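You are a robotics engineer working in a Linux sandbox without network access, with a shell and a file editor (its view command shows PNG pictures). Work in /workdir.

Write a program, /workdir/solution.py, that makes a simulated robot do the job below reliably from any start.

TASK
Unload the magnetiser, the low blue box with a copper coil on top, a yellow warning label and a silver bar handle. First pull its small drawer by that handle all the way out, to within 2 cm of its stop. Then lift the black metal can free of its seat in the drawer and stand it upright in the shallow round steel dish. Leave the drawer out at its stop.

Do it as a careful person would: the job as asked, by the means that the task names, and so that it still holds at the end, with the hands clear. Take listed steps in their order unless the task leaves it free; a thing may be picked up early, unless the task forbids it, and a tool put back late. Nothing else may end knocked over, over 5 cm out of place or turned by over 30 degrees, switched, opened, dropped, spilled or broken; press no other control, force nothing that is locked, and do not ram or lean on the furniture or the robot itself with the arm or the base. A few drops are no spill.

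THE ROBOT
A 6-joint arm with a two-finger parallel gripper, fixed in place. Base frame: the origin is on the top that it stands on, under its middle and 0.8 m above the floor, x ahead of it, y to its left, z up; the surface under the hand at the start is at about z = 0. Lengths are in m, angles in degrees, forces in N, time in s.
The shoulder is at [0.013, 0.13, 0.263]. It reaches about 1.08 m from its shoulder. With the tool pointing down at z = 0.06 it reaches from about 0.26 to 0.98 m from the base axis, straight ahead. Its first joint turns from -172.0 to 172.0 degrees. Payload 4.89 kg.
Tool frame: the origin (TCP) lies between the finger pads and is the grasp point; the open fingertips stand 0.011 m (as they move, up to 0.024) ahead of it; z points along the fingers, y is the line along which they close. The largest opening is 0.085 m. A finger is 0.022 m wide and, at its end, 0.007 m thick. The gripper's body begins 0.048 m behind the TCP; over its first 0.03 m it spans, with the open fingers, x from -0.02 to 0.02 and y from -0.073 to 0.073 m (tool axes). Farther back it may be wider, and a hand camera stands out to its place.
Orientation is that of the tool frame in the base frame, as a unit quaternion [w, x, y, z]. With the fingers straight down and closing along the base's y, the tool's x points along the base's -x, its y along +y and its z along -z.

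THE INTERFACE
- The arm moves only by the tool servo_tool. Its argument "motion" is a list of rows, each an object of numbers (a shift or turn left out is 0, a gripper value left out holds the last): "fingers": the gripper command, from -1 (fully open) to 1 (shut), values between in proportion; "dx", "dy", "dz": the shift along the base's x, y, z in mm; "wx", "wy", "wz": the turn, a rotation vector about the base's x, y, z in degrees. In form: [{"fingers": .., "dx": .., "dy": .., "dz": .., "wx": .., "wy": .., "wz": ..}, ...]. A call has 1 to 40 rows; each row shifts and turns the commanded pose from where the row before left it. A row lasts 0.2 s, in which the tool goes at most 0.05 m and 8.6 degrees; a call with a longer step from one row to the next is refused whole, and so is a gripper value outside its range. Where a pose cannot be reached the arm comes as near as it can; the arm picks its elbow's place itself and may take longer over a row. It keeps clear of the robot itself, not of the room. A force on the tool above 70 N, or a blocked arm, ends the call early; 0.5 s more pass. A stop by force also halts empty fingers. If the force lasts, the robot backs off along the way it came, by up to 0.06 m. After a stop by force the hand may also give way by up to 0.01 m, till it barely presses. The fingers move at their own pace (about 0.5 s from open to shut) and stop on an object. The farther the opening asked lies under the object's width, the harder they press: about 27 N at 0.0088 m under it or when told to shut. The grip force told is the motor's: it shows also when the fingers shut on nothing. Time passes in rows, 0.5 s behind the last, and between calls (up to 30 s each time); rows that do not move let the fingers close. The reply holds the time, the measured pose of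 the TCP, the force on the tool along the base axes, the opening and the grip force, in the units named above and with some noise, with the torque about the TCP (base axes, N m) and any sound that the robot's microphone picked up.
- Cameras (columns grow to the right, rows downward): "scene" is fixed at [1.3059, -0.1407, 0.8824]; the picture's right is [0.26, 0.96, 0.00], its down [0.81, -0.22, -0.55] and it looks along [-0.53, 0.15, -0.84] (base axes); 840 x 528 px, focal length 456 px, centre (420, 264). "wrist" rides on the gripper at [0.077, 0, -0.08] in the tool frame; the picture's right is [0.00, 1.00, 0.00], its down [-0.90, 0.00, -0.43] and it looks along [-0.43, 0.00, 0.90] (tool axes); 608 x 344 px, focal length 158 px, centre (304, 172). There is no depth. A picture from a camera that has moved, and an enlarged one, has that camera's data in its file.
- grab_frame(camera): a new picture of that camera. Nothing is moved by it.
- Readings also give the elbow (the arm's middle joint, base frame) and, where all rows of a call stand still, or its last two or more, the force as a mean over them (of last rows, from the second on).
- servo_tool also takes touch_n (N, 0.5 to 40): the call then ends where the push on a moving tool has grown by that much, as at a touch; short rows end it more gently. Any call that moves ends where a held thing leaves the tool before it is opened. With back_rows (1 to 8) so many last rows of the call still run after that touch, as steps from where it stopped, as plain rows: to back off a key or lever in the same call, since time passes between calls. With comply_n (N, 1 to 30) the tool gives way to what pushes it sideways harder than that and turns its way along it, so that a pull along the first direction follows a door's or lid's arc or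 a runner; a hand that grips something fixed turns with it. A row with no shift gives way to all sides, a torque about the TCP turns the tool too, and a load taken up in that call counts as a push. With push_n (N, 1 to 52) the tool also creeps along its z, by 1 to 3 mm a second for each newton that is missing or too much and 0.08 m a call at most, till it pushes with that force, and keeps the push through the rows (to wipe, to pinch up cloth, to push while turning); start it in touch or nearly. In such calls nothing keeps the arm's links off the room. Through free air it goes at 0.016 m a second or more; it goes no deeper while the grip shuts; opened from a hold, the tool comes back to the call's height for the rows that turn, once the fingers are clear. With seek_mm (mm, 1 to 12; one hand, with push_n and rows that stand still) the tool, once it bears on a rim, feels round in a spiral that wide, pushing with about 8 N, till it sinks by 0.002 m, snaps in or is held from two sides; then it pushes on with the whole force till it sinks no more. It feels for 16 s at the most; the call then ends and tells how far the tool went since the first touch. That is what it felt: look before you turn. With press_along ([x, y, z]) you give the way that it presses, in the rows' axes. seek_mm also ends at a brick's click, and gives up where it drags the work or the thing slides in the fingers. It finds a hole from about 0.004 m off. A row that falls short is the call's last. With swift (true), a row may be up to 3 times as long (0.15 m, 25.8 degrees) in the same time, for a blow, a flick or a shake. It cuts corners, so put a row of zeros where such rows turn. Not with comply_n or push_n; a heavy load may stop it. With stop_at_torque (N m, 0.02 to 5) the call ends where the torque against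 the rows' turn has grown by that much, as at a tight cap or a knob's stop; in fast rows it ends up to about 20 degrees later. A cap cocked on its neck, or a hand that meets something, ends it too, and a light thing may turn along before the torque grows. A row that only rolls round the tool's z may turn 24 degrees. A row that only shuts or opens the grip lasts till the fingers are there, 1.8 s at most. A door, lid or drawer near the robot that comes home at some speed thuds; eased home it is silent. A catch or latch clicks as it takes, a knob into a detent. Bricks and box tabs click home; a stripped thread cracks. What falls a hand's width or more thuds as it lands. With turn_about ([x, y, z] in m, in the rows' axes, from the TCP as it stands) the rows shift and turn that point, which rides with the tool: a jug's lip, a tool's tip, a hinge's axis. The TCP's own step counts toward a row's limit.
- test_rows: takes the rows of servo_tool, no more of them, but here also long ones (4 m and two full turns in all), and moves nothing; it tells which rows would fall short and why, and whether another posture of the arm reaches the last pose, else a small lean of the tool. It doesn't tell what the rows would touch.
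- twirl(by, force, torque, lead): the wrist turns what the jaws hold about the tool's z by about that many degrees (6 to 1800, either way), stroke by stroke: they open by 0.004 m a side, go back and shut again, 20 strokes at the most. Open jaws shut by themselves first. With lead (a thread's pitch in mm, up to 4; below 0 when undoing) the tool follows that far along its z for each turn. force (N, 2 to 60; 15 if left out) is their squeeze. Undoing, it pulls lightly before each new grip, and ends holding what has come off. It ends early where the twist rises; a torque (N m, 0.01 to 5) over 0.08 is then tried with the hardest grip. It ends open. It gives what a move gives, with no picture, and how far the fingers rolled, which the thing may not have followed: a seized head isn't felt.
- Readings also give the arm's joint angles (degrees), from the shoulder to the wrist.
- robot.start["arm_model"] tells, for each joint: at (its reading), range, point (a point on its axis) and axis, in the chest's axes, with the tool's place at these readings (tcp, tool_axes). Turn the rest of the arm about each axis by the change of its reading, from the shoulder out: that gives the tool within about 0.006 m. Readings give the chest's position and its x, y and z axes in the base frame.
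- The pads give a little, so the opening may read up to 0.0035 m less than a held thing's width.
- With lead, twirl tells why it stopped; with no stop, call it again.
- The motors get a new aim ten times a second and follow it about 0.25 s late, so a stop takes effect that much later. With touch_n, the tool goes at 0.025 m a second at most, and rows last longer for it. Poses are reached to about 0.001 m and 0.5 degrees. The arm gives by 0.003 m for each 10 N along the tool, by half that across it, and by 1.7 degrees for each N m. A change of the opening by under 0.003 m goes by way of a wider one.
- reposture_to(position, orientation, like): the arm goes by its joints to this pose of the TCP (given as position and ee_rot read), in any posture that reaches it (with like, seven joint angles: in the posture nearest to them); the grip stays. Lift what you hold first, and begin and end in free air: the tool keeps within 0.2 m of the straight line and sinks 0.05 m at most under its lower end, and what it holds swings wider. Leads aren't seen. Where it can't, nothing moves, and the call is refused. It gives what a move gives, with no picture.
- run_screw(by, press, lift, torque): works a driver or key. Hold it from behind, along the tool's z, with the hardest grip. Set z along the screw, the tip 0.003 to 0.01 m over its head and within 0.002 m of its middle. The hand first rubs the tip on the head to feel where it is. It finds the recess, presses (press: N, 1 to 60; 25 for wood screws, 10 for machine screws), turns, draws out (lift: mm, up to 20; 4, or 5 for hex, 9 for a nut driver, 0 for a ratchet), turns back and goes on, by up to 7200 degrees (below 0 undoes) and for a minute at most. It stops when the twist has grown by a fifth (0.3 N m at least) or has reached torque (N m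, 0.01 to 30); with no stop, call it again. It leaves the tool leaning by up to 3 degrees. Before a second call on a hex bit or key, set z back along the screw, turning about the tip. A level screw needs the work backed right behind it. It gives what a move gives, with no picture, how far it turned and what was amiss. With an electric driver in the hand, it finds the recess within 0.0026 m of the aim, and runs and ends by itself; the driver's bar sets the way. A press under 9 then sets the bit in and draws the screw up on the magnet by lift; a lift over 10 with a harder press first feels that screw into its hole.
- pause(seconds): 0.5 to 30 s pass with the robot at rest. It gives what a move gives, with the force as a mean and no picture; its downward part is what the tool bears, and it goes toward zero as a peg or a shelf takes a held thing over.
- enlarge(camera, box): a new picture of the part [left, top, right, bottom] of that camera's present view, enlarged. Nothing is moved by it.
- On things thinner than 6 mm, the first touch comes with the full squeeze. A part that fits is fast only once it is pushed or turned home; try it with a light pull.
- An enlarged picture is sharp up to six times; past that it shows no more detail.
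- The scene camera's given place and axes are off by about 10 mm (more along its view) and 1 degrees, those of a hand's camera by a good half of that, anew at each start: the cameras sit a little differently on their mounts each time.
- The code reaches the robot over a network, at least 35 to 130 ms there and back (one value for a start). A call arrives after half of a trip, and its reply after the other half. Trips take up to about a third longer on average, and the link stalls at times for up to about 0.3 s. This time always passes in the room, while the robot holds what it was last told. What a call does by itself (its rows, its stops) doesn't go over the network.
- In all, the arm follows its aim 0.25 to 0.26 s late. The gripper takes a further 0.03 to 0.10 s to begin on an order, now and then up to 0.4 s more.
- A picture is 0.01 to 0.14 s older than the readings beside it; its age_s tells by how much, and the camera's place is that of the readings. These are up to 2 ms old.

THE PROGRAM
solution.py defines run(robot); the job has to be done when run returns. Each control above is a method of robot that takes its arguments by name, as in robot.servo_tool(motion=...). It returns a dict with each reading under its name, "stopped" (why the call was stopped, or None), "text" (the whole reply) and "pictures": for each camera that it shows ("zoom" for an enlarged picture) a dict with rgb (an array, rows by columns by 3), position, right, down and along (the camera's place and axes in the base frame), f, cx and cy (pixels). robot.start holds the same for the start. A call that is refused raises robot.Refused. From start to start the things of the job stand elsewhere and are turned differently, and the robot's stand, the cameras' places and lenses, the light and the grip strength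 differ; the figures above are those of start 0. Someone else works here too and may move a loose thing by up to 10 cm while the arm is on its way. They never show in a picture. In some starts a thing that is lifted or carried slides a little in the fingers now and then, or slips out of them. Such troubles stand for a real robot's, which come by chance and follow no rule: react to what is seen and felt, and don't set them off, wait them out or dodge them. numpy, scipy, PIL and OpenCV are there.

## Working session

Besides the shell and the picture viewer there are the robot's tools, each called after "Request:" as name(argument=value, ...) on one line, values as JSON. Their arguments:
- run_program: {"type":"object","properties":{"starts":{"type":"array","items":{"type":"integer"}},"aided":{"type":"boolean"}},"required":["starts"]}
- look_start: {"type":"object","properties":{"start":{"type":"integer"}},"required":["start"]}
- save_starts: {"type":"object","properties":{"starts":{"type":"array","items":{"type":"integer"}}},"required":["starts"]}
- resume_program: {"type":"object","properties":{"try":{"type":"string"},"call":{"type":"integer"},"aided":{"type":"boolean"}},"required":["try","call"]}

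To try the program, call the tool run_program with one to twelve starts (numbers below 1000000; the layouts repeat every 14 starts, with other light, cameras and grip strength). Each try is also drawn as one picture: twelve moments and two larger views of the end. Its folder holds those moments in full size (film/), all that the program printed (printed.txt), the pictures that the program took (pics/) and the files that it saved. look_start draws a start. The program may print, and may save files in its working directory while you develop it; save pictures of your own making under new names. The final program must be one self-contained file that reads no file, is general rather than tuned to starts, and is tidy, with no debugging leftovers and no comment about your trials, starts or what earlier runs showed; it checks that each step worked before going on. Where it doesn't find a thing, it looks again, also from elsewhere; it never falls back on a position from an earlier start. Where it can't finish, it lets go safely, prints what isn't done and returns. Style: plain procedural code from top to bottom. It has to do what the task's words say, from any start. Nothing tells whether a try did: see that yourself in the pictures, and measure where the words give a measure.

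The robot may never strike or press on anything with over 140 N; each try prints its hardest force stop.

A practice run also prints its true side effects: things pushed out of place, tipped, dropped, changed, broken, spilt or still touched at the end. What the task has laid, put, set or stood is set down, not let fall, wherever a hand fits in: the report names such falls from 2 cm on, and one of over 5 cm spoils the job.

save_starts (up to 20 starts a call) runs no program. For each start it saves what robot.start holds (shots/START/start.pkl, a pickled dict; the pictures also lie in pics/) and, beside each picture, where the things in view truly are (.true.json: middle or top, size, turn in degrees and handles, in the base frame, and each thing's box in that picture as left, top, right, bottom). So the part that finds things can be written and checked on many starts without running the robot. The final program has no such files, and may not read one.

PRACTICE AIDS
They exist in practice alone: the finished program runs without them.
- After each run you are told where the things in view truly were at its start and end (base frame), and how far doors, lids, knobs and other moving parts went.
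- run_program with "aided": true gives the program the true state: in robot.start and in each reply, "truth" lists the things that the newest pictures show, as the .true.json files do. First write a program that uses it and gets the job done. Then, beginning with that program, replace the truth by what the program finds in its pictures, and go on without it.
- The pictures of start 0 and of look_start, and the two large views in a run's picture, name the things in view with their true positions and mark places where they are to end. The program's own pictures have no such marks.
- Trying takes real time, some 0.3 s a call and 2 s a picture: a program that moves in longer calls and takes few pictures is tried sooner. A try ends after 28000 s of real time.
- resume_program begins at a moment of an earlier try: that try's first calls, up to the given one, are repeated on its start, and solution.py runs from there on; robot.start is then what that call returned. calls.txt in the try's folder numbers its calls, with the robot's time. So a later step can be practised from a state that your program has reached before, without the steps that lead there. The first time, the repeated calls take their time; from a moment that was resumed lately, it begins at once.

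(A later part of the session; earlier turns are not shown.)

Request:
run_program(starts=[132,140,141,142,143,144,145,146], aided=true)

```text
start 132: the program ran to its end; ended at 199 s after 90 calls; force stops 0; side effects: none; picture: runs/021_start132/film.png
truly, at the start (base frame, m): magnetiser drawer middle [0.66, 0.21, 0.048], slid to 0.0 (shut 0.0, open 0.17); steel parts dish middle [1.065, -0.001, 0.021], turned -140.0 degrees; magnetiser power switch middle [0.856, 0.164, 0.152], turned to -0.0 degrees (shut 0.0, open 90.0); magnetiser voltage dial middle [0.93, 0.164, 0.152], turned to -0.0 degrees (shut 0.0, open 180.0); magnetiser pulse button middle [0.893, 0.172, 0.074], slid to -0.0 (shut 0.0, open 0.006); balancing machine start button middle [0.297, 0.182, 0.074], slid to -0.0 (shut 0.0, open 0.006); magnetiser charge button middle [1.004, 0.172, 0.152], slid to -0.0 (shut 0.0, open 0.006); magnetiser dump button middle [0.967, 0.172, 0.074], slid to -0.0 (shut 0.0, open 0.006)
truly, at the end (base frame, m): magnetiser drawer middle [0.66, 0.04, 0.048], slid to 0.1697 (shut 0.0, open 0.17); magnet can middle [1.058, -0.002, 0.057], turned -146.0 degrees; steel parts dish middle [1.068, -0.002, 0.021], turned -140.0 degrees; magnetiser power switch middle [0.856, 0.164, 0.152], turned to -0.0 degrees (shut 0.0, open 90.0); magnetiser voltage dial middle [0.93, 0.164, 0.152], turned to -0.0 degrees (shut 0.0, open 180.0); magnetiser pulse button middle [0.893, 0.172, 0.074], slid to -0.0 (shut 0.0, open 0.006); magnetiser charge button middle [1.004, 0.172, 0.152], slid to -0.0 (shut 0.0, open 0.006)
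truly, parts that move: magnetiser drawer slides from 0 (shut) to 170 (open) mm: 0 at the start, 0 to 170 on the way, 169.7 at the end; magnetiser power switch turns from 0 (shut) to 90 (open) degrees: -0 at the start, -0 to -0 on the way, -0 at the end; magnetiser voltage dial turns from 0 (shut) to 180 (open) degrees: -0 at the start, -0 to -0 on the way, -0 at the end; magnetiser pulse button slides from 0 (shut) to 6 (open) mm: -0 at the start, -0 to -0 on the way, -0 at the end; balancing machine start button slides from 0 (shut) to 6 (open) mm: -0 at the start, -0 to -0 on the way, -0 at the end; magnetiser charge button slides from 0 (shut) to 6 (open) mm: -0 at the start, -0 to -0 on the way, -0 at the end; magnetiser dump button slides from 0 (shut) to 6 (open) mm: -0 at the start, -0 to -0 on the way, -0 at the end; balancing machine power switch turns from 0 (shut) to 90 (open) degrees: -0 at the start, -0 to -0 on the way, -0 at the end
Done: the drawer is out at its stop and the can stands in the dish.

start 140: the program ran to its end; ended at 214 s after 95 calls; force stops 0; side effects: none; picture: runs/021_start140/film.png
truly, at the start (base frame, m): magnetiser drawer middle [0.66, 0.21, 0.048], slid to 0.0 (shut 0.0, open 0.17); steel parts dish middle [1.099, 0.027, 0.021], turned 121.0 degrees; magnetiser power switch middle [0.856, 0.164, 0.152], turned to -0.0 degrees (shut 0.0, open 90.0); magnetiser voltage dial middle [0.93, 0.164, 0.152], turned to -0.0 degrees (shut 0.0, open 180.0); magnetiser pulse button middle [0.893, 0.172, 0.074], slid to -0.0 (shut 0.0, open 0.006); balancing machine start button middle [0.297, 0.182, 0.074], slid to -0.0 (shut 0.0, open 0.006); magnetiser dump button middle [0.967, 0.172, 0.074],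 slid to -0.0 (shut 0.0, open 0.006)
truly, at the end (base frame, m): magnetiser drawer middle [0.66, 0.04, 0.048], slid to 0.1699 (shut 0.0, open 0.17); magnet can middle [1.101, 0.026, 0.057], turned 50.0 degrees; steel parts dish middle [1.099, 0.027, 0.021], turned 121.0 degrees; magnetiser power switch middle [0.856, 0.164, 0.152], turned to -0.0 degrees (shut 0.0, open 90.0); magnetiser voltage dial middle [0.93, 0.164, 0.152], turned to -0.0 degrees (shut 0.0, open 180.0); magnetiser pulse button middle [0.893, 0.172, 0.074], slid to -0.0 (shut 0.0, open 0.006); magnetiser charge button middle [1.004, 0.172, 0.152], slid to -0.0 (shut 0.0, open 0.006)
truly, parts that move: magnetiser drawer slides from 0 (shut) to 170 (open) mm: 0 at the start, 0 to 170 on the way, 169.9 at the end; magnetiser power switch turns from 0 (shut) to 90 (open) degrees: -0 at the start, -0 to -0 on the way, -0 at the end; magnetiser voltage dial turns from 0 (shut) to 180 (open) degrees: -0 at the start, -0 to -0 on the way, -0 at the end; magnetiser pulse button slides from 0 (shut) to 6 (open) mm: -0 at the start, -0 to -0 on the way, -0 at the end; balancing machine start button slides from 0 (shut) to 6 (open) mm: -0 at the start, -0 to -0 on the way, -0 at the end; magnetiser dump button slides from 0 (shut) to 6 (open) mm: -0 at the start, -0 to -0 on the way, -0 at the end; magnetiser charge button slides from 0 (shut) to 6 (open) mm: -0 at the start, -0 to -0 on the way, -0 at the end; balancing machine power switch turns from 0 (shut) to 90 (open) degrees: -0 at the start, -0 to -0 on the way, -0 at the end
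Done: the drawer is out at its stop and the can stands in the dish.

start 141: the program ran to its end; ended at 193 s after 85 calls; force stops 0; side effects: none; picture: runs/021_start141/film.png
truly, at the start (base frame, m): magnetiser drawer middle [0.66, 0.21, 0.048], slid to 0.0 (shut 0.0, open 0.17); steel parts dish middle [1.003, 0.047, 0.021], turned -20.0 degrees; balancing machine start button middle [0.297, 0.182, 0.074], slid to -0.0 (shut 0.0, open 0.006); balancing machine power switch middle [0.223, 0.174, 0.074], turned to -0.0 degrees (shut 0.0, open 90.0); armature middle [0.2, -0.03, 0.02], turned 7.0 degrees; balancing machine hood middle [-0.01, 0.2, 0.096], turned to -0.0 degrees (shut 0.0, open 100.0)
truly, at the end (base frame, m): magnetiser drawer middle [0.66, 0.04, 0.048], slid to 0.1698 (shut 0.0, open 0.17); magnet can middle [0.997, 0.046, 0.057], turned 87.0 degrees; steel parts dish middle [1.003, 0.047, 0.021], turned -20.0 degrees; magnetiser power switch middle [0.856, 0.164, 0.152], turned to -0.0 degrees (shut 0.0, open 90.0); magnetiser voltage dial middle [0.93, 0.164, 0.152], turned to -0.0 degrees (shut 0.0, open 180.0); magnetiser pulse button middle [0.893, 0.172, 0.074], slid to -0.0 (shut 0.0, open 0.006); magnetiser charge button middle [1.004, 0.172, 0.152], slid to -0.0 (shut 0.0, open 0.006)
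truly, parts that move: magnetiser drawer slides from 0 (shut) to 170 (open) mm: 0 at the start, 0 to 170 on the way, 169.8 at the end; balancing machine start button slides from 0 (shut) to 6 (open) mm: -0 at the start, -0 to -0 on the way, -0 at the end; balancing machine power switch turns from 0 (shut) to 90 (open) degrees: -0 at the start, -0 to -0 on the way, -0 at the end; balancing machine hood turns from 0 (shut) to 100 (open) degrees: -0 at the start, -0 to -0 on the way, -0 at the end; magnetiser power switch turns from 0 (shut) to 90 (open) degrees: -0 at the start, -0 to -0 on the way, -0 at the end; magnetiser voltage dial turns from 0 (shut) to 180 (open) degrees: -0 at the start, -0 to -0 on the way, -0 at the end; magnetiser pulse button slides from 0 (shut) to 6 (open) mm: -0 at the start, -0 to -0 on the way, -0 at the end; magnetiser charge button slides from 0 (shut) to 6 (open) mm: -0 at the start, -0 to -0 on the way, -0 at the end
Done: the drawer is out at its stop and the can stands in the dish.

start 142: the program ran to its end; ended at 189 s after 88 calls; force stops 0; side effects: none; picture: runs/021_start142/film.png
truly, at the start (base frame, m): magnetiser drawer middle [0.66, 0.21, 0.048], slid to 0.0 (shut 0.0, open 0.17); steel parts dish middle [0.952, -0.006, 0.021], turned 168.0 degrees; magnetiser power switch middle [0.856, 0.165, 0.152], turned to -0.0 degrees (shut 0.0, open 90.0); balancing machine start button middle [0.297, 0.183, 0.074], slid to -0.0 (shut 0.0, open 0.006); magnetiser pulse button middle [0.893, 0.173, 0.074], slid to -0.0 (shut 0.0, open 0.006); magnetiser voltage dial middle [0.93, 0.165, 0.152], turned to -0.0 degrees (shut 0.0, open 180.0); balancing machine power switch middle [0.223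, 0.175, 0.074], turned to -0.0 degrees (shut 0.0, open 90.0); magnetiser dump button middle [0.967, 0.173, 0.074], slid to -0.0 (shut 0.0, open 0.006); armature middle [0.2, -0.03, 0.02], turned 7.0 degrees; magnetiser charge button middle [1.004, 0.173, 0.152], slid to -0.0 (shut 0.0, open 0.006)
truly, at the end (base frame, m): magnetiser drawer middle [0.66, 0.04, 0.048], slid to 0.1699 (shut 0.0, open 0.17); magnet can middle [0.954, -0.006, 0.057], turned 97.0 degrees; steel parts dish middle [0.952, -0.006, 0.021], turned 168.0 degrees; magnetiser power switch middle [0.856, 0.165, 0.152], turned to -0.0 degrees (shut 0.0, open 90.0); magnetiser voltage dial middle [0.93, 0.165, 0.152], turned to -0.0 degrees (shut 0.0, open 180.0); magnetiser pulse button middle [0.893, 0.173, 0.074], slid to -0.0 (shut 0.0, open 0.006); magnetiser charge button middle [1.004, 0.173, 0.152], slid to -0.0 (shut 0.0, open 0.006)
truly, parts that move: magnetiser drawer slides from 0 (shut) to 170 (open) mm: 0 at the start, 0 to 170 on the way, 169.9 at the end; magnetiser power switch turns from 0 (shut) to 90 (open) degrees: -0 at the start, -0 to -0 on the way, -0 at the end; balancing machine start button slides from 0 (shut) to 6 (open) mm: -0 at the start, -0 to -0 on the way, -0 at the end; magnetiser pulse button slides from 0 (shut) to 6 (open) mm: -0 at the start, -0 to -0 on the way, -0 at the end; magnetiser voltage dial turns from 0 (shut) to 180 (open) degrees: -0 at the start, -0 to -0 on the way, -0 at the end; balancing machine power switch turns from 0 (shut) to 90 (open) degrees: -0 at the start, -0 to -0 on the way, -0 at the end; magnetiser dump button slides from 0 (shut) to 6 (open) mm: -0 at the start, -0 to -0 on the way, -0 at the end; magnetiser charge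 button slides from 0 (shut) to 6 (open) mm: -0 at the start, -0 to -0 on the way, -0 at the end
Done: the drawer is out at its stop and the can stands in the dish.

start 143: the program ran to its end; ended at 195 s after 85 calls; force stops 0; side effects: none; picture: runs/021_start143/film.png
truly, at the start (base frame, m): magnetiser drawer middle [0.66, 0.21, 0.048], slid to 0.0 (shut 0.0, open 0.17); steel parts dish middle [1.024, 0.027, 0.021], turned -97.0 degrees; balancing machine start button middle [0.297, 0.182, 0.074], slid to -0.0 (shut 0.0, open 0.006); magnetiser power switch middle [0.856, 0.164, 0.152], turned to -0.0 degrees (shut 0.0, open 90.0); balancing machine power switch middle [0.223, 0.174, 0.074], turned to -0.0 degrees (shut 0.0, open 90.0); magnetiser voltage dial middle [0.93, 0.164, 0.152], turned to -0.0 degrees (shut 0.0, open 180.0); magnetiser pulse button middle [0.893, 0.172, 0.074], slid to -0.0 (shut 0.0, open 0.006)
truly, at the end (base frame, m): magnetiser drawer middle [0.66, 0.04, 0.048], slid to 0.1694 (shut 0.0, open 0.17); magnet can middle [1.023, 0.028, 0.057], turned 146.0 degrees; steel parts dish middle [1.024, 0.027, 0.021], turned -97.0 degrees; magnetiser power switch middle [0.856, 0.164, 0.152], turned to -0.0 degrees (shut 0.0, open 90.0); magnetiser voltage dial middle [0.93, 0.164, 0.152], turned to -0.0 degrees (shut 0.0, open 180.0); magnetiser pulse button middle [0.893, 0.172, 0.074], slid to -0.0 (shut 0.0, open 0.006); magnetiser charge button middle [1.004, 0.172, 0.152], slid to -0.0 (shut 0.0, open 0.006)
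truly, parts that move: magnetiser drawer slides from 0 (shut) to 170 (open) mm: 0 at the start, 0 to 170 on the way, 169.4 at the end; balancing machine start button slides from 0 (shut) to 6 (open) mm: -0 at the start, -0 to -0 on the way, -0 at the end; magnetiser power switch turns from 0 (shut) to 90 (open) degrees: -0 at the start, -0 to -0 on the way, -0 at the end; balancing machine power switch turns from 0 (shut) to 90 (open) degrees: -0 at the start, -0 to -0 on the way, -0 at the end; magnetiser voltage dial turns from 0 (shut) to 180 (open) degrees: -0 at the start, -0 to -0 on the way, -0 at the end; magnetiser pulse button slides from 0 (shut) to 6 (open) mm: -0 at the start, -0 to -0 on the way, -0 at the end; magnetiser charge button slides from 0 (shut) to 6 (open) mm: -0 at the start, -0 to -0 on the way, -0 at the end; magnetiser dump button slides from 0 (shut) to 6 (open) mm: -0 at the start, -0 to -0 on the way, -0 at the end
Done: the drawer is out at its stop and the can stands in the dish.

start 144: the program ran to its end; ended at 185 s after 85 calls; force stops 0; side effects: none; picture: runs/021_start144/film.png
truly, at the start (base frame, m): magnetiser drawer middle [0.66, 0.21, 0.048], slid to 0.0 (shut 0.0, open 0.17); steel parts dish middle [0.914, 0.002, 0.021], turned 47.0 degrees; balancing machine start button middle [0.297, 0.183, 0.074], slid to -0.0 (shut 0.0, open 0.006); balancing machine power switch middle [0.223, 0.175, 0.074], turned to -0.0 degrees (shut 0.0, open 90.0); magnetiser power switch middle [0.856, 0.165, 0.152], turned to -0.0 degrees (shut 0.0, open 90.0)
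truly, at the end (base frame, m): magnetiser drawer middle [0.66, 0.04, 0.048], slid to 0.17 (shut 0.0, open 0.17); magnet can middle [0.914, 0.0, 0.057], turned 127.0 degrees; steel parts dish middle [0.914, 0.002, 0.021], turned 47.0 degrees; magnetiser power switch middle [0.856, 0.165, 0.152], turned to -0.0 degrees (shut 0.0, open 90.0); magnetiser voltage dial middle [0.93, 0.165, 0.152], turned to -0.0 degrees (shut 0.0, open 180.0); magnetiser pulse button middle [0.893, 0.173, 0.074], slid to -0.0 (shut 0.0, open 0.006); magnetiser charge button middle [1.004, 0.173, 0.152], slid to -0.0 (shut 0.0, open 0.006)
truly, parts that move: magnetiser drawer slides from 0 (shut) to 170 (open) mm: 0 at the start, 0 to 170 on the way, 170 at the end; balancing machine start button slides from 0 (shut) to 6 (open) mm: -0 at the start, -0 to -0 on the way, -0 at the end; balancing machine power switch turns from 0 (shut) to 90 (open) degrees: -0 at the start, -0 to -0 on the way, -0 at the end; magnetiser power switch turns from 0 (shut) to 90 (open) degrees: -0 at the start, -0 to -0 on the way, -0 at the end; magnetiser voltage dial turns from 0 (shut) to 180 (open) degrees: -0 at the start, -0 to -0 on the way, -0 at the end; magnetiser pulse button slides from 0 (shut) to 6 (open) mm: -0 at the start, -0 to -0 on the way, -0 at the end; magnetiser charge button slides from 0 (shut) to 6 (open) mm: -0 at the start, -0 to -0 on the way, -0 at the end; magnetiser dump button slides from 0 (shut) to 6 (open) mm: -0 at the start, -0 to -0 on the way, -0 at the end
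Done: the drawer is out at its stop and the can stands in the dish.

start 145: the program ran to its end; ended at 212 s after 103 calls; force stops 0; side effects: none; picture: runs/021_start145/film.png
truly, at the start (base frame, m): magnetiser drawer middle [0.66, 0.21, 0.048], slid to 0.0 (shut 0.0, open 0.17); steel parts dish middle [1.01, 0.013, 0.021], turned 90.0 degrees; armature middle [0.2, -0.03, 0.02], turned 7.0 degrees; balancing machine start button middle [0.297, 0.183, 0.074], slid to -0.0 (shut 0.0, open 0.006); balancing machine power switch middle [0.223, 0.175, 0.074], turned to -0.0 degrees (shut 0.0, open 90.0)
truly, at the end (base frame, m): magnetiser drawer middle [0.66, 0.04, 0.048], slid to 0.1699 (shut 0.0, open 0.17); magnet can middle [1.011, 0.011, 0.057], turned -23.0 degrees; steel parts dish middle [1.01, 0.013, 0.021], turned 90.0 degrees; magnetiser power switch middle [0.856, 0.165, 0.152], turned to -0.0 degrees (shut 0.0, open 90.0); magnetiser voltage dial middle [0.93, 0.165, 0.152], turned to -0.0 degrees (shut 0.0, open 180.0); magnetiser pulse button middle [0.893, 0.173, 0.074], slid to -0.0 (shut 0.0, open 0.006); magnetiser charge button middle [1.004, 0.173, 0.152], slid to -0.0 (shut 0.0, open 0.006)
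truly, parts that move: magnetiser drawer slides from 0 (shut) to 170 (open) mm: 0 at the start, 0 to 170 on the way, 169.9 at the end; balancing machine start button slides from 0 (shut) to 6 (open) mm: -0 at the start, -0 to -0 on the way, -0 at the end; balancing machine power switch turns from 0 (shut) to 90 (open) degrees: -0 at the start, -0 to -0 on the way, -0 at the end; magnetiser power switch turns from 0 (shut) to 90 (open) degrees: -0 at the start, -0 to -0 on the way, -0 at the end; magnetiser voltage dial turns from 0 (shut) to 180 (open) degrees: -0 at the start, -0 to -0 on the way, -0 at the end; magnetiser pulse button slides from 0 (shut) to 6 (open) mm: -0 at the start, -0 to -0 on the way, -0 at the end; magnetiser charge button slides from 0 (shut) to 6 (open) mm: -0 at the start, -0 to -0 on the way, -0 at the end; magnetiser dump button slides from 0 (shut) to 6 (open) mm: -0 at the start, -0 to -0 on the way, -0 at the end
Done: the drawer is out at its stop and the can stands in the dish.

start 146: the program ran to its end; ended at 239 s after 118 calls; force stops 0; side effects: none; picture: runs/021_start146/film.png
truly, at the start (base frame, m): magnetiser drawer middle [0.66, 0.21, 0.048], slid to 0.0 (shut 0.0, open 0.17); steel parts dish middle [1.065, -0.001, 0.021], turned -140.0 degrees; balancing machine start button middle [0.297, 0.183, 0.074], slid to -0.0 (shut 0.0, open 0.006); armature middle [0.2, -0.03, 0.02], turned 7.0 degrees
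truly, at the end (base frame, m): magnetiser drawer middle [0.66, 0.04, 0.048], slid to 0.17 (shut 0.0, open 0.17); magnet can middle [1.068, -0.001, 0.057], turned -4.0 degrees; steel parts dish middle [1.065, -0.001, 0.021], turned -140.0 degrees; magnetiser power switch middle [0.856, 0.165, 0.152], turned to -0.0 degrees (shut 0.0, open 90.0); magnetiser voltage dial middle [0.93, 0.165, 0.152], turned to -0.0 degrees (shut 0.0, open 180.0); magnetiser pulse button middle [0.893, 0.173, 0.074], slid to -0.0 (shut 0.0, open 0.006)
truly, parts that move: magnetiser drawer slides from 0 (shut) to 170 (open) mm: 0 at the start, 0 to 170 on the way, 170 at the end; balancing machine start button slides from 0 (shut) to 6 (open) mm: -0 at the start, -0 to -0 on the way, -0 at the end; magnetiser power switch turns from 0 (shut) to 90 (open) degrees: -0 at the start, -0 to -0 on the way, -0 at the end; magnetiser voltage dial turns from 0 (shut) to 180 (open) degrees: -0 at the start, -0 to -0 on the way, -0 at the end; magnetiser pulse button slides from 0 (shut) to 6 (open) mm: -0 at the start, -0 to -0 on the way, -0 at the end; magnetiser charge button slides from 0 (shut) to 6 (open) mm: -0 at the start, -0 to -0 on the way, -0 at the end; magnetiser dump button slides from 0 (shut) to 6 (open) mm: -0 at the start, -0 to -0 on the way, -0 at the end; flux meter probe slides from 0 (shut) to 85 (open) mm: 0 at the start, 0 to 0 on the way, 0 at the end
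Done: the drawer is out at its stop and the can stands in the dish.
```

```bash
cd /workdir && ls && ls dev src && cat dev/build.sh && wc -l src/*.py solution.py && ls runs
```

```text
dev
pics
runs
shots
solution.py
src
start0
dev:
a.png
b.png
build.sh
data.pkl
drop.json
exp1.py
geo.py
hand.py
lib.py
lie.txt
m.py
mont.py
n.sh
pr.sh
s.sh
sc0.png
sc12.png
sc4.png
sc8.png
solution_015.py
stage1.py
t_cal.py
t_data.py
t_find.py
t_lie.py
t_lie2.py
t_lie3.py
t_lie4.py
t_lie5.py
t_lie6.py
t_model.py
t_plan.py
t_plan2.py
t_refit.py
t_rim.py
t_rim2.py
t_rimshow.py
t_score.py
t_show.py
t_views.py
wr.png

src:
a_head.py
b_geo.py
b_move.py
c_cam.py
d_find.py
e_job.py
z_debug.py
cd /workdir; cat src/a_head.py src/b_geo.py src/b_move.py src/c_cam.py src/d_find.py src/e_job.py src/z_debug.py > solution.py; python3 -m pyflakes solution.py 2>/dev/null; python3 -c "import ast;ast.parse(open('solution.py').read())"
    61 src/a_head.py
   166 src/b_geo.py
    79 src/b_move.py
   205 src/c_cam.py
   264 src/d_find.py
   348 src/e_job.py
    46 src/z_debug.py
  1169 solution.py
  2338 total
002_start12
003_start0
004_start13
005_start0
005_start12
006_start1
006_start10
006_start11
006_start13
006_start2
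006_start3
006_start4
006_start5
006_start6
006_start7
006_start8
006_start9
007_start0
007_start12
008_start15
008_start16
008_start17
008_start18
008_start19
008_start20
008_start21
009_start22
009_start23
009_start24
009_start25
009_start26
009_start27
009_start28
010_start27
010_start28
010_start29
010_start32
010_start39
010_start40
011_start1
011_start10
011_start13
011_start2
011_start4
011_start7
012_start1
012_start10
012_start13
012_start2
012_start4
012_start7
013_start10
013_start13
013_start3
013_start4
013_start7
013_start8
014_start0
014_start11
014_start12
014_start5
014_start6
014_start9
015_start112
015_start113
015_start114
015_start115
015_start116
015_start117
015_start118
015_start119
015_start120
015_start121
015_start122
015_start123
017_start121
018_start124
018_start125
018_start126
018_start127
018_start128
018_start129
018_start130
018_start131
019_start121
019_start124
019_start128
019_start129
019_start130
020_start132
020_start133
020_start134
020_start135
020_start136
020_start137
020_start138
020_start139
021_start132
021_start140
021_start141
021_start142
021_start143
021_start144
021_start145
021_start146
```

```bash
cd /workdir && cat src/a_head.py src/b_geo.py src/b_move.py src/c_cam.py
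```

```text
"""Unload the magnetiser: pull its drawer out to the stop, then stand the can in the steel dish.

Everything is found with the hand camera. The warning label gives the magnetiser's place and,
seen from several sides, the camera's mount error. Grasps and routes are chosen for clearance.
Lengths are in m and angles in degrees. A pose is [x, y, z, heading, lean, side]: the tool points
down, leans toward its heading (camera on the low side) and tips sideways to the left.
"""
from itertools import product
from types import SimpleNamespace

import cv2
import numpy as np
from scipy import ndimage
from scipy.optimize import least_squares
from scipy.spatial.transform import Rotation as Rot

UP = np.array([0.0, 0.0, 1.0])
DOWNWARD = Rot.from_euler("y", 180, degrees=True)
OPENING = 0.085
TRAVEL_HEIGHT = 0.37
HEADINGS = np.arange(-172.5, 180.1, 7.5)

CAN_RADIUS, CAN_HEIGHT, CHAMFER = 0.0302, 0.085, 0.0007
CAN_OPENING, NARROW_OPENING = 0.078, 0.070
CARRY_STEP = 0.025
SLIDE_ROOM = 0.04
HOVER = 0.085
DISH_RADIUS, DISH_BORE, DISH_HEIGHT, DISH_FLOOR = 0.0742, 0.064, 0.042, 0.014

# The magnetiser's own frame has its origin on the bench under the label of the shut drawer,
# x to the right as one faces it and y into the machine. A solid is a box (x, y, z ranges)
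# grown sideways by a radius; a ring also has the radius of its bore.
LABEL_SIZE, LABEL_HEIGHT = (0.070, 0.028), 0.1245
BAR = np.array([0.0, -0.036, 0.0725])
SEAT = np.array([0.0, 0.107, 0.030])
PLINTH = ((-0.11, 0.42), (-0.018, 0.27), (0.0, 0.012), 0.0)
TRAY = ((-0.069, 0.069), (0.009, 0.228), (0.018, 0.030), 0.0)
FIXED_SOLIDS = [
    PLINTH,
    ((-0.083, 0.083), (0.009, 0.22), (0.144, 0.156), 0.0),   # housing roof
    ((-0.083, -0.072), (0.009, 0.22), (0.0, 0.156), 0.0),    # housing walls
    ((0.072, 0.083), (0.009, 0.22), (0.0, 0.156), 0.0),
    ((0.0, 0.0), (0.105, 0.105), (0.156, 0.23), 0.064),      # coil
    ((0.0, 0.15), (0.085, 0.135), (0.156, 0.21), 0.0),       # leads
    ((0.15, 0.39), (0.043, 0.26), (0.0, 0.278), 0.0),        # control box
    ((0.17, 0.365), (0.008, 0.043), (0.128, 0.175), 0.0),    # its knobs
    ((0.215, 0.325), (0.022, 0.043), (0.058, 0.09), 0.0),    # its buttons
    ((-0.9, -0.3), (0.0, 0.3), (0.0, 0.25), 0.0),            # kept clear for the machines to either side
    ((0.56, 0.9), (-0.15, 0.3), (0.0, 0.12), 0.0),
]
DRAWER_SOLIDS = [
    TRAY,
    ((-0.083, 0.083), (0.0, 0.009), (0.014, 0.153), 0.0),    # front plate
    ((-0.046, 0.046), (-0.042, 0.0), (0.066, 0.079), 0.0),   # handle
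]


class NotDone(Exception):
    """A step could not be finished."""


# ---------------------------------------------------------------- poses, shapes and clearance

def rotation_of(poses):
    return Rot.from_euler("ZYX", np.asarray(poses)[..., 3:] * [1, -1, 1], degrees=True) * DOWNWARD


def pose_of(position, rotation):
    return np.hstack([position, (rotation * DOWNWARD.inv()).as_euler("ZYX", degrees=True) * [1, -1, 1]])


def toward(heading):
    return np.array([np.cos(np.radians(heading)), np.sin(np.radians(heading)), 0.0])


def shifted(poses, shift):
    moved = np.array(poses, float)
    moved[..., :3] += shift
    return moved


def backed(poses, distance):
    """The poses drawn back along the tool."""
    return shifted(poses, -distance * rotation_of(poses).apply(UP))


def along_path(waypoints, step, turn):
    """Poses along straight lines through the waypoints, at most `step` and about `turn` apart."""
    poses = [np.array(waypoints[0], float)]
    for start, end in zip(waypoints, waypoints[1:]):
        change = np.array(end) - start
        count = int(np.ceil(max(np.linalg.norm(change[:3]) / step, np.abs(change[3:]).sum() / turn)))
        poses += [start + change * k / count for k in range(1, count + 1)]
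    return np.array(poses)


def from_machine(job, points, out=0.0):
    """Base coordinates of points of the magnetiser, or of its drawer drawn `out`."""
    return job.origin + Rot.from_euler("z", job.yaw, degrees=True).apply(np.asarray(points) - [0.0, out, 0.0])


def to_machine(job, points):
    return (points - job.origin) @ Rot.from_euler("z", job.yaw, degrees=True).as_matrix()


def finger_boxes(width):
    """Boxes (x, y, z ranges in the tool frame) round the fingers, their links and the palm."""
    inner, ahead = width / 2, 0.013 * (1 - (width / OPENING) ** 2)
    one_side = [((-0.011, 0.011), (inner, inner + 0.009), (-0.028 + ahead, 0.011 + ahead)),
                ((-0.017, 0.017), (inner - 0.004, inner + 0.032), (-0.048, -0.027 + ahead)),
                ((-0.020, 0.020), (0.0, 0.058 + 0.4 * inner), (-0.098, -0.048))]
    return one_side + [(x, (-y[1], -y[0]), z) for x, y, z in one_side]


def box_corners(box):
    return np.array(list(product(*box)))


def box_surface(box, spacing):
    ticks = [np.linspace(low, high, int(np.ceil((high - low) / spacing)) + 1) for low, high in box]
    points = np.array(list(product(*ticks)))
    return points[np.isclose(points[..., None], np.array(box)).any(axis=(1, 2))]


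def hand_points(width):
    """Points on the fingers, the gripper's housing, the camera and the plug opposite to it."""
    boxes = finger_boxes(width) + [((-0.030, 0.030), (-0.042, 0.042), (-0.105, -0.075)),
                                   ((0.062, 0.100), (-0.022, 0.022), (-0.122, -0.080)),
                                   ((0.035, 0.062), (-0.012, 0.012), (-0.127, -0.100)),
                                   ((-0.057, -0.035), (-0.018, 0.018), (-0.125, -0.085))]
    return np.vstack([box_surface(box, 0.01) for box in boxes])


def can_axes(cans):
    """Cans are rows of x, y, z of the middle, heading and tilt of the axis."""
    heading, tilt = np.radians(cans[:, 3]), np.radians(cans[:, 4])
    return np.column_stack([np.sin(tilt) * np.cos(heading), np.sin(tilt) * np.sin(heading), np.cos(tilt)])


def can_points(middle, axis, below=0.0):
    """Points on a can's wall, lengthened at its foot by `below`."""
    across = np.linalg.svd(axis[None])[2][1:]
    angle = np.linspace(0, 2 * np.pi, 20, endpoint=False)
    ring = CAN_RADIUS * np.column_stack([np.cos(angle), np.sin(angle)]) @ across
    return np.vstack([middle + ring + h * axis for h in np.linspace(-CAN_HEIGHT / 2 - below, CAN_HEIGHT / 2, 10)])


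def arm_measures(start):
    """The arm's dimensions, from the model that the robot gives of itself."""
    model = start["arm_model"]
    points, axes = np.array(model["point"]) + start["chest position"], np.array(model["axis"])
    tcp = np.array(model["tcp"]) + start["chest position"]
    return SimpleNamespace(shoulder=np.append(points[0, :2], points[1, 2]),
                           upper=np.linalg.norm(np.cross(points[3] - points[1], axes[1])),
                           fore=np.linalg.norm(np.cross(points[4] - points[3], axes[1])),
                           aside=(points[5] - points[0]) @ axes[1],
                           wrist=(points[5] - points[6]) @ axes[5],
                           tool=(tcp - points[5]) @ axes[6])


def arm_posture(arm, poses):
    """Whether the arm reaches each pose in its working posture, and balls that enclose it there."""
    axes = rotation_of(poses).as_matrix()
    x, z = axes[:, :, 0], axes[:, :, 2]
    hub = poses[:, :3] - arm.tool * z
    flat = (hub - arm.shoulder)[:, :2]
    swing = np.arctan2(flat[:, 1], flat[:, 0]) - np.arcsin(np.minimum(arm.aside / np.linalg.norm(flat, axis=1), 1))
    left = np.column_stack([-np.sin(swing), np.cos(swing), 0 * swing])
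    back = np.cross(left, z)
    bend = np.linalg.norm(back, axis=1)
    back /= np.maximum(bend, 1e-6)[:, None]
    roll = np.degrees(np.arctan2((np.cross(back, x) * z).sum(axis=1), (back * x).sum(axis=1)))
    wrist = hub + arm.wrist * back
    stretch = np.linalg.norm(wrist - arm.aside * left - arm.shoulder, axis=1)
    reached = (stretch < 0.99 * (arm.upper + arm.fore)) & (stretch > 0.25) & (np.abs(roll) < 168) & (bend > 0.4)
    balls = [(hub + d * z, 0.04) for d in (-0.03, 0.0, 0.03, 0.06, 0.09, 0.115)]
    balls += [(hub + d * back, 0.045) for d in (0.05, 0.1, 0.125)]
    balls += [(wrist - d * left, 0.05) for d in (0.05, 0.1, 0.15)]
    return reached, np.stack([centre for centre, _ in balls], axis=1), np.array([r for _, r in balls])


def machine_solids(job):
    return FIXED_SOLIDS + [(x, (y[0] - job.out, y[1] - job.out), z, r) for x, y, z, r in DRAWER_SOLIDS]


def solids_now(job):
    """The magnetiser and the dish, in the magnetiser's frame."""
    solids = machine_solids(job)
    if job.dish is not None:
        x, y, z = to_machine(job, job.dish)
        solids += [((x, x), (y, y), (0.0, z), DISH_RADIUS, DISH_BORE), ((x, x), (y, y), (0.0, DISH_FLOOR), DISH_RADIUS)]
    return solids


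def can_solids(job, can):
    """Solids that cover a can at rest."""
    axis = can_axes(can[None])[0]
    middles = to_machine(job, can[:3] + np.outer([-0.025, 0.0, 0.025], axis))
    return [((x, x), (y, y), (0.0, z + (0.018 if axis[2] > 0.9 else CAN_RADIUS)), CAN_RADIUS + 0.003)
            for x, y, z in middles]


def distance_to(solids, points):
    """How far points of the magnetiser's frame are from the solids and the bench (below 0: inside)."""
    px, py, pz = np.moveaxis(points.astype(np.float32), -1, 0)
    nearest = pz.copy()
    for x, y, z, radius, *bore in solids:
        dx, dy, dz = (np.maximum(np.float32(r[0]) - p, p - np.float32(r[1])) for r, p in ((x, px), (y, py), (z, pz)))
        flat = np.sqrt(np.maximum(dx, 0) ** 2 + np.maximum(dy, 0) ** 2) + np.minimum(np.maximum(dx, dy), 0) - radius
        if bore:
            flat = np.maximum(flat, bore[0] - radius - flat)
        outside = np.sqrt(np.maximum(flat, 0) ** 2 + np.maximum(dz, 0) ** 2)
        nearest = np.minimum(nearest, outside + np.minimum(np.maximum(flat, dz), 0))
    return nearest


def clearance(job, poses, points, solids):
    """Room round the arm and the points that ride with the tool, per pose; -1 out of reach."""
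    reached, centres, radii = arm_posture(job.arm, poses)
    room = np.full(len(poses), -1.0)
    if reached.any():
        placed = poses[reached, None, :3] + points @ rotation_of(poses[reached]).as_matrix().transpose(0, 2, 1)
        room[reached] = np.minimum(distance_to(solids, to_machine(job, placed)).min(axis=1),
                                   (distance_to(solids, to_machine(job, centres[reached])) - radii).min(axis=1))
    return room


# ---------------------------------------------------------------- moving

def tool_pose(job):
    w, x, y, z = job.reading["ee_rot"]
    return pose_of(job.reading["position"], Rot.from_quat([x, y, z, w]))


def move(job, waypoints, step=0.04, touch=None):
    """Go through the waypoints, `step` per row. True if nothing stopped the tool on its way."""
    poses = along_path([tool_pose(job)] + list(waypoints), step, min(7.5, 250 * step))
    rotations = rotation_of(poses)
    turns = (rotations[1:] * rotations[:-1].inv()).as_rotvec(degrees=True)
    rows = [dict(zip(("dx", "dy", "dz", "wx", "wy", "wz"), values))
            for values in np.hstack([np.diff(poses[:, :3], axis=0) * 1000, turns]).tolist()] + [{}, {}]
    options = {"touch_n": touch} if touch else {}
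    for first in range(0, len(rows), 40):
        job.reading = job.robot.servo_tool(motion=rows[first:first + 40], **options)
        if job.reading["stopped"]:
            return False
    return True


def set_fingers(job, width):
    """Ask for an opening (0 grips) and return the one that is reached."""
    job.reading = job.robot.servo_tool(motion=[{"fingers": 1.0 - 2.0 * width / OPENING}, {}])
    return job.reading["grip_width"]


def candidate_routes(job, start, goal):
    """Waypoints of routes from start to goal, the low and straight ones first."""
    span, across = goal[:3] - start[:3], toward(job.yaw)
    aside = np.cross(UP, span) / max(np.linalg.norm(span), 0.1)
    swerves = (0 * aside, 0.04 * aside, -0.04 * aside, (span @ across) * across - span / 2)
    evenly, at_first, early, late, at_last = (0, 0.5, 1), (1, 1, 1), (0, 1, 1), (0, 0, 1), (0, 0, 0)
    timings = [(when, when) for when in (evenly, late, at_last, at_first, early)] + [(early, late), (late, early)]
    for rise, swerve, raised, (turn, tip) in product((0.0, 0.03, 0.06, 0.1, 0.15, 0.2, 0.26), swerves,
                                                     ((1, 1, 1), (1, 1, 0), (0, 1, 1)), timings):
        height = max(start[2], goal[2]) + rise
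        if height <= TRAVEL_HEIGHT + 0.05:
            way = np.array([start, start, start, shifted((start + goal) / 2, swerve), goal, goal, goal])
            way[1:6, 2] = np.where(np.repeat(raised, (2, 1, 2)), height, way[1:6, 2])
            way[2:5, 3:] = start[3:] + np.transpose([turn, tip, tip]) * (goal[3:] - start[3:])
            yield way


def route_to(job, goal):
    """Waypoints of the lowest route to a pose that keeps the hand and its load clear, or None."""
    start, goal = tool_pose(job), np.array(goal, float)
    points, solids = hand_points(job.reading["grip_width"]), solids_now(job)
    if job.held is not None:
        points = np.vstack([points, can_points(*job.held, below=SLIDE_ROOM)])
    elif job.can is not None:
        solids += can_solids(job, job.can)
    ends = clearance(job, np.array([start, goal]), points, solids)
    if ends[1] < -0.003:
        return None
    best, best_spare = None, -0.008
    for way in candidate_routes(job, start, goal):
        poses = along_path(way, 0.015, 7.5)
        if not arm_posture(job.arm, poses)[0][1:].all():
            continue
        from_ends = np.linalg.norm(poses[:, None, :3] - [start[:3], goal[:3]], axis=2)
        needed = np.minimum(0.02, (np.where(ends > -1, ends, 0) - 0.002 + 0.1 * from_ends).min(axis=1))
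        room = clearance(job, poses, points, solids)
        spare = (room - needed)[1:].min(initial=0.0)
        if spare > best_spare and room[1:].min(initial=1.0) > min(ends.min(), 0.005) - 0.002:
            best, best_spare = way[1:], spare
            if spare >= 0:
                break
    return best


def travel(job, goal):
    """Go to a pose by a clear route. False if there is none or the tool was stopped on it."""
    route = route_to(job, goal)
    note('route', goal, None if route is None else np.round(route[2, :3], 3))
    return route is not None and move(job, route, 0.04 if job.held is None else CARRY_STEP)


# ---------------------------------------------------------------- pictures

def camera_of(picture, mount):
    """The picture's camera, corrected by the mount error (shift and turn in the camera's axes)."""
    axes = np.column_stack([picture["right"], picture["down"], picture["along"]])
    return {"place": np.array(picture["position"]) + axes @ mount[:3],
            "axes": axes @ Rot.from_rotvec(mount[3:]).as_matrix(),
            "f": picture["f"], "centre": np.array([picture["cx"], picture["cy"]]) - 0.5,
            "rgb": picture["rgb"]}


def project(cam, points):
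    local = (np.asarray(points) - cam["place"]) @ cam["axes"]
    return cam["centre"] + cam["f"] * local[..., :2] / np.maximum(local[..., 2:], 1e-4)


def sample(image, pixels, outside=np.nan):
    """Values of a one-channel image at sub-pixel places."""
    return ndimage.map_coordinates(image, [pixels[..., 1], pixels[..., 0]], order=1, cval=outside)


def channels(rgb):
    return np.moveaxis(rgb.astype(np.float32), -1, 0)


def camera_at(job, pose):
    """The hand camera as it would be with the tool in a pose."""
    first = camera_of(job.robot.start["pictures"]["wrist"], job.mount)
    turn = rotation_of(pose) * rotation_of(job.first_pose).inv()
    return dict(first, place=pose[:3] + turn.apply(first["place"] - job.first_pose[:3]),
                axes=turn.as_matrix() @ first["axes"])


def look(job, target=None, reach=0.0):
    """A hand camera picture: the whole view, or enlarged to show `reach` around a target point."""
    if target is None:
        return job.robot.grab_frame(camera="wrist")["pictures"]["wrist"]
    cam = camera_at(job, tool_pose(job))
    size = np.array(cam["rgb"].shape[1::-1], float)
    depth = max((target - cam["place"]) @ cam["axes"][:, 2], 0.02)
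    half = size / 2 * np.clip(2 * cam["f"] * reach / depth / size[1], 1 / 6, 1)
    middle = np.clip(project(cam, target), half, size - half)
    box = np.concatenate([middle - half, middle + half]).round().astype(int).tolist()
    return job.robot.enlarge(camera="wrist", box=box)["pictures"]["zoom"]


# ---------------------------------------------------------------- finding the magnetiser

def is_yellow(rgb):
    r, g, b = channels(rgb)
    return (np.minimum(r, g) - b > 0.3 * np.maximum(r, g) + 8) & (g > 0.65 * r) & (g < 1.25 * r)


def is_blue(rgb):
    r, g, b = channels(rgb)
    return (b > 1.2 * r + 3) & (b > 1.08 * g)


def label_blobs(rgb):
    """Outlines of the yellow patches that lie on blue, the largest first."""
    yellow = cv2.morphologyEx(is_yellow(rgb).astype(np.uint8), cv2.MORPH_CLOSE, np.ones((3, 3)))
    blue = is_blue(rgb)
    hulls = [cv2.convexHull(c) for c in cv2.findContours(yellow, cv2.RETR_EXTERNAL, cv2.CHAIN_APPROX_NONE)[0]]
    found = []
    for hull in sorted(hulls, key=cv2.contourArea, reverse=True)[:30]:
        inside = cv2.fillConvexPoly(np.zeros_like(yellow), hull, 1)
        ring = cv2.dilate(inside, np.ones((9, 9))) > cv2.dilate(inside, np.ones((5, 5)))
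        if inside.sum() >= 12 and blue[ring].mean() > 0.6:
            found.append(hull[:, 0].astype(float))
    return found


def label_corners(rgb):
    """The four corners of the warning label in an enlarged picture, or None."""
    blobs = label_blobs(rgb)
    if not blobs:
        return None
    hull = blobs[0].astype(np.float32)
    for slack in (0.01, 0.02, 0.03, 0.05):
        quad = cv2.approxPolyDP(hull, slack * cv2.arcLength(hull, True), True)[:, 0].astype(float)
        if len(quad) == 4:
            break
    else:
        return None
    r, _, b = channels(rgb)
    warmth = ndimage.gaussian_filter(r - b, 0.7)
    offsets = np.arange(-3, 5.01, 0.25)
    for _ in range(2):
        lines = []
        for a, c in zip(quad, np.roll(quad, -1, axis=0)):
            normal = np.array([c[1] - a[1], a[0] - c[0]]) / np.linalg.norm(c - a)
            normal *= np.sign(normal @ (a - quad.mean(axis=0)))
            along = a + np.linspace(0.12, 0.88, 30)[:, None] * (c - a)
            profiles = sample(warmth, along[:, None] + offsets[:, None] * normal)
            if np.isnan(profiles).any():
                return None
            fall = np.maximum(-np.gradient(profiles, axis=1), 0)
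            fall = np.maximum(fall - 0.6 * fall.max(axis=1, keepdims=True), 0) + 1e-9
            edge = along + (fall @ offsets / fall.sum(axis=1))[:, None] * normal
            dx, dy, x, y = cv2.fitLine(edge.astype(np.float32), cv2.DIST_HUBER, 0.5, 0.01, 0.01)[:, 0]
            lines.append(np.array([dy, -dx, dx * y - dy * x], float))
        meets = np.cross(np.roll(lines, 1, axis=0), lines)
        quad = meets[:, :2] / meets[:, 2:]
    return quad


def label_model(label):
    """Corners of the label from its middle, turn (radians), width and height."""
    across = np.array([np.cos(label[3]), np.sin(label[3]), 0.0]) * label[4]
    return label[:3] + np.array([[-1, -1], [1, -1], [1, 1], [-1, 1]]) / 2 @ np.array([across, UP * label[5]])


def label_from_one_view(cam, corners):
    """The upright label of known size that explains the corners, or None."""
    rays = np.column_stack([(corners - cam["centre"]) / cam["f"], np.ones(4)]) @ cam["axes"].T
    sight = rays.mean(axis=0)
    guess = np.append(cam["place"] + 0.35 * sight, np.arctan2(-sight[0], sight[1]))
    if cv2.contourArea(corners.astype(np.float32), oriented=True) > 0:
        corners = corners[::-1]
    fits = [least_squares(lambda p, k=k: (project(cam, label_model(np.append(p, LABEL_SIZE)))
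                                          - np.roll(corners, k, axis=0)).ravel(), guess, x_scale=0.1)
            for k in range(4)]
    best = min(fits, key=lambda fit: fit.cost)
    if np.abs(best.fun).max() > 0.04 * np.ptp(corners, axis=0).max() or not 0.08 < best.x[2] < 0.17:
        return None
    return np.append(best.x, LABEL_SIZE)


def search_label(job):
    """Look over the bench from one place after another for the yellow label on the blue drawer."""
    move(job, [shifted(tool_pose(job), UP * max(TRAVEL_HEIGHT - tool_pose(job)[2], 0.001))])
    for x, y, lean, side in ((0.60, -0.15, 0, 25), (0.75, -0.20, 0, 25), (0.45, -0.30, 15, 20),
                             (0.50, 0.10, 20, 0), (0.60, 0.15, 0, -25)):
        move(job, [[x, y, TRAVEL_HEIGHT, 0, lean, side]])
        cam = camera_of(look(job), job.mount)
        for blob in label_blobs(cam["rgb"])[:4]:
            ray = cam["axes"] @ np.append((blob.mean(axis=0) - cam["centre"]) / cam["f"], 1.0)
            zoom = camera_of(look(job, cam["place"] + ray, np.ptp(blob, axis=0).max() / cam["f"]), job.mount)
            corners = label_corners(zoom["rgb"])
            label = None if corners is None else label_from_one_view(zoom, corners)
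            if label is not None:
                return label
    return None


def fit_label_and_mount(label, views):
    """The label's pose and size and the camera's mount error that agree best with all views."""
    def misfit(p):
        errors = []
        for picture, corners in views:
            cam = camera_of(picture, p[6:])
            errors.append((project(cam, label_model(p[:6])) - corners).ravel() / cam["f"] / 0.001)
        return np.concatenate(errors + [p[6:9] / 0.01, p[9:] / 0.02, (p[4:6] - LABEL_SIZE) / 0.001])

    fit = least_squares(misfit, np.append(label, np.zeros(6)), x_scale=0.01, loss="soft_l1")
    return fit.x[:6], fit.x[6:], np.sqrt(np.mean(fit.fun ** 2))


def place_magnetiser(job, label):
    job.origin, job.yaw = label[:3] - UP * LABEL_HEIGHT, np.degrees(label[3])


def locate_magnetiser(job):
    """View the label from several sides to place the machine and to calibrate the hand camera."""
    for _ in range(2):
        label = search_label(job)
        if label is None:
            continue
        place_magnetiser(job, label)
        views = []
        for heading, lean, side, distance in ((-55, -30, 19, 0.19), (0, 0, 25, 0.25), (-30, 0, 55, 0.17),
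                                              (76, 44, 10, 0.17), (0, 0, 40, 0.14)):
            if not travel(job, backed(np.append(label[:3], [job.yaw + heading, lean, side]), distance)):
                continue
            picture = look(job, label[:3], 0.06)
            corners = label_corners(picture["rgb"])
            if corners is not None:
                expected = project(camera_of(picture, job.mount), label_model(label))
                expected += corners.mean(axis=0) - expected.mean(axis=0)
                orders = [np.roll(corners[::way], k, axis=0) for way in (1, -1) for k in range(4)]
                views.append((picture, min(orders, key=lambda order: np.abs(order - expected).sum())))
        if len(views) >= 4:
            label, mount, misfit = fit_label_and_mount(label, views)
            if misfit < 2.0:
                job.mount = mount
                place_magnetiser(job, label)
                return
    raise NotDone("the magnetiser was not found")


def measure_drawer(job):
    """How far the drawer stands out, by its label."""
    label = from_machine(job, UP * LABEL_HEIGHT, job.out)
    for heading, side, distance in ((0, 35, 0.17), (25, 45, 0.21), (-20, 25, 0.26)):
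        if travel(job, backed(np.append(label, [job.yaw + heading, 0, side]), distance)):
            cam = camera_of(look(job, label, 0.5 * distance), job.mount)
            corners = label_corners(cam["rgb"])
            seen = None if corners is None else label_from_one_view(cam, corners)
            if seen is not None:
                sight = to_machine(job, seen[:3]) - to_machine(job, cam["place"])
                eye = to_machine(job, cam["place"])
                return -(eye[1] + sight[1] * (LABEL_HEIGHT - eye[2]) / sight[2])
    raise NotDone("the drawer's label is out of sight")
```

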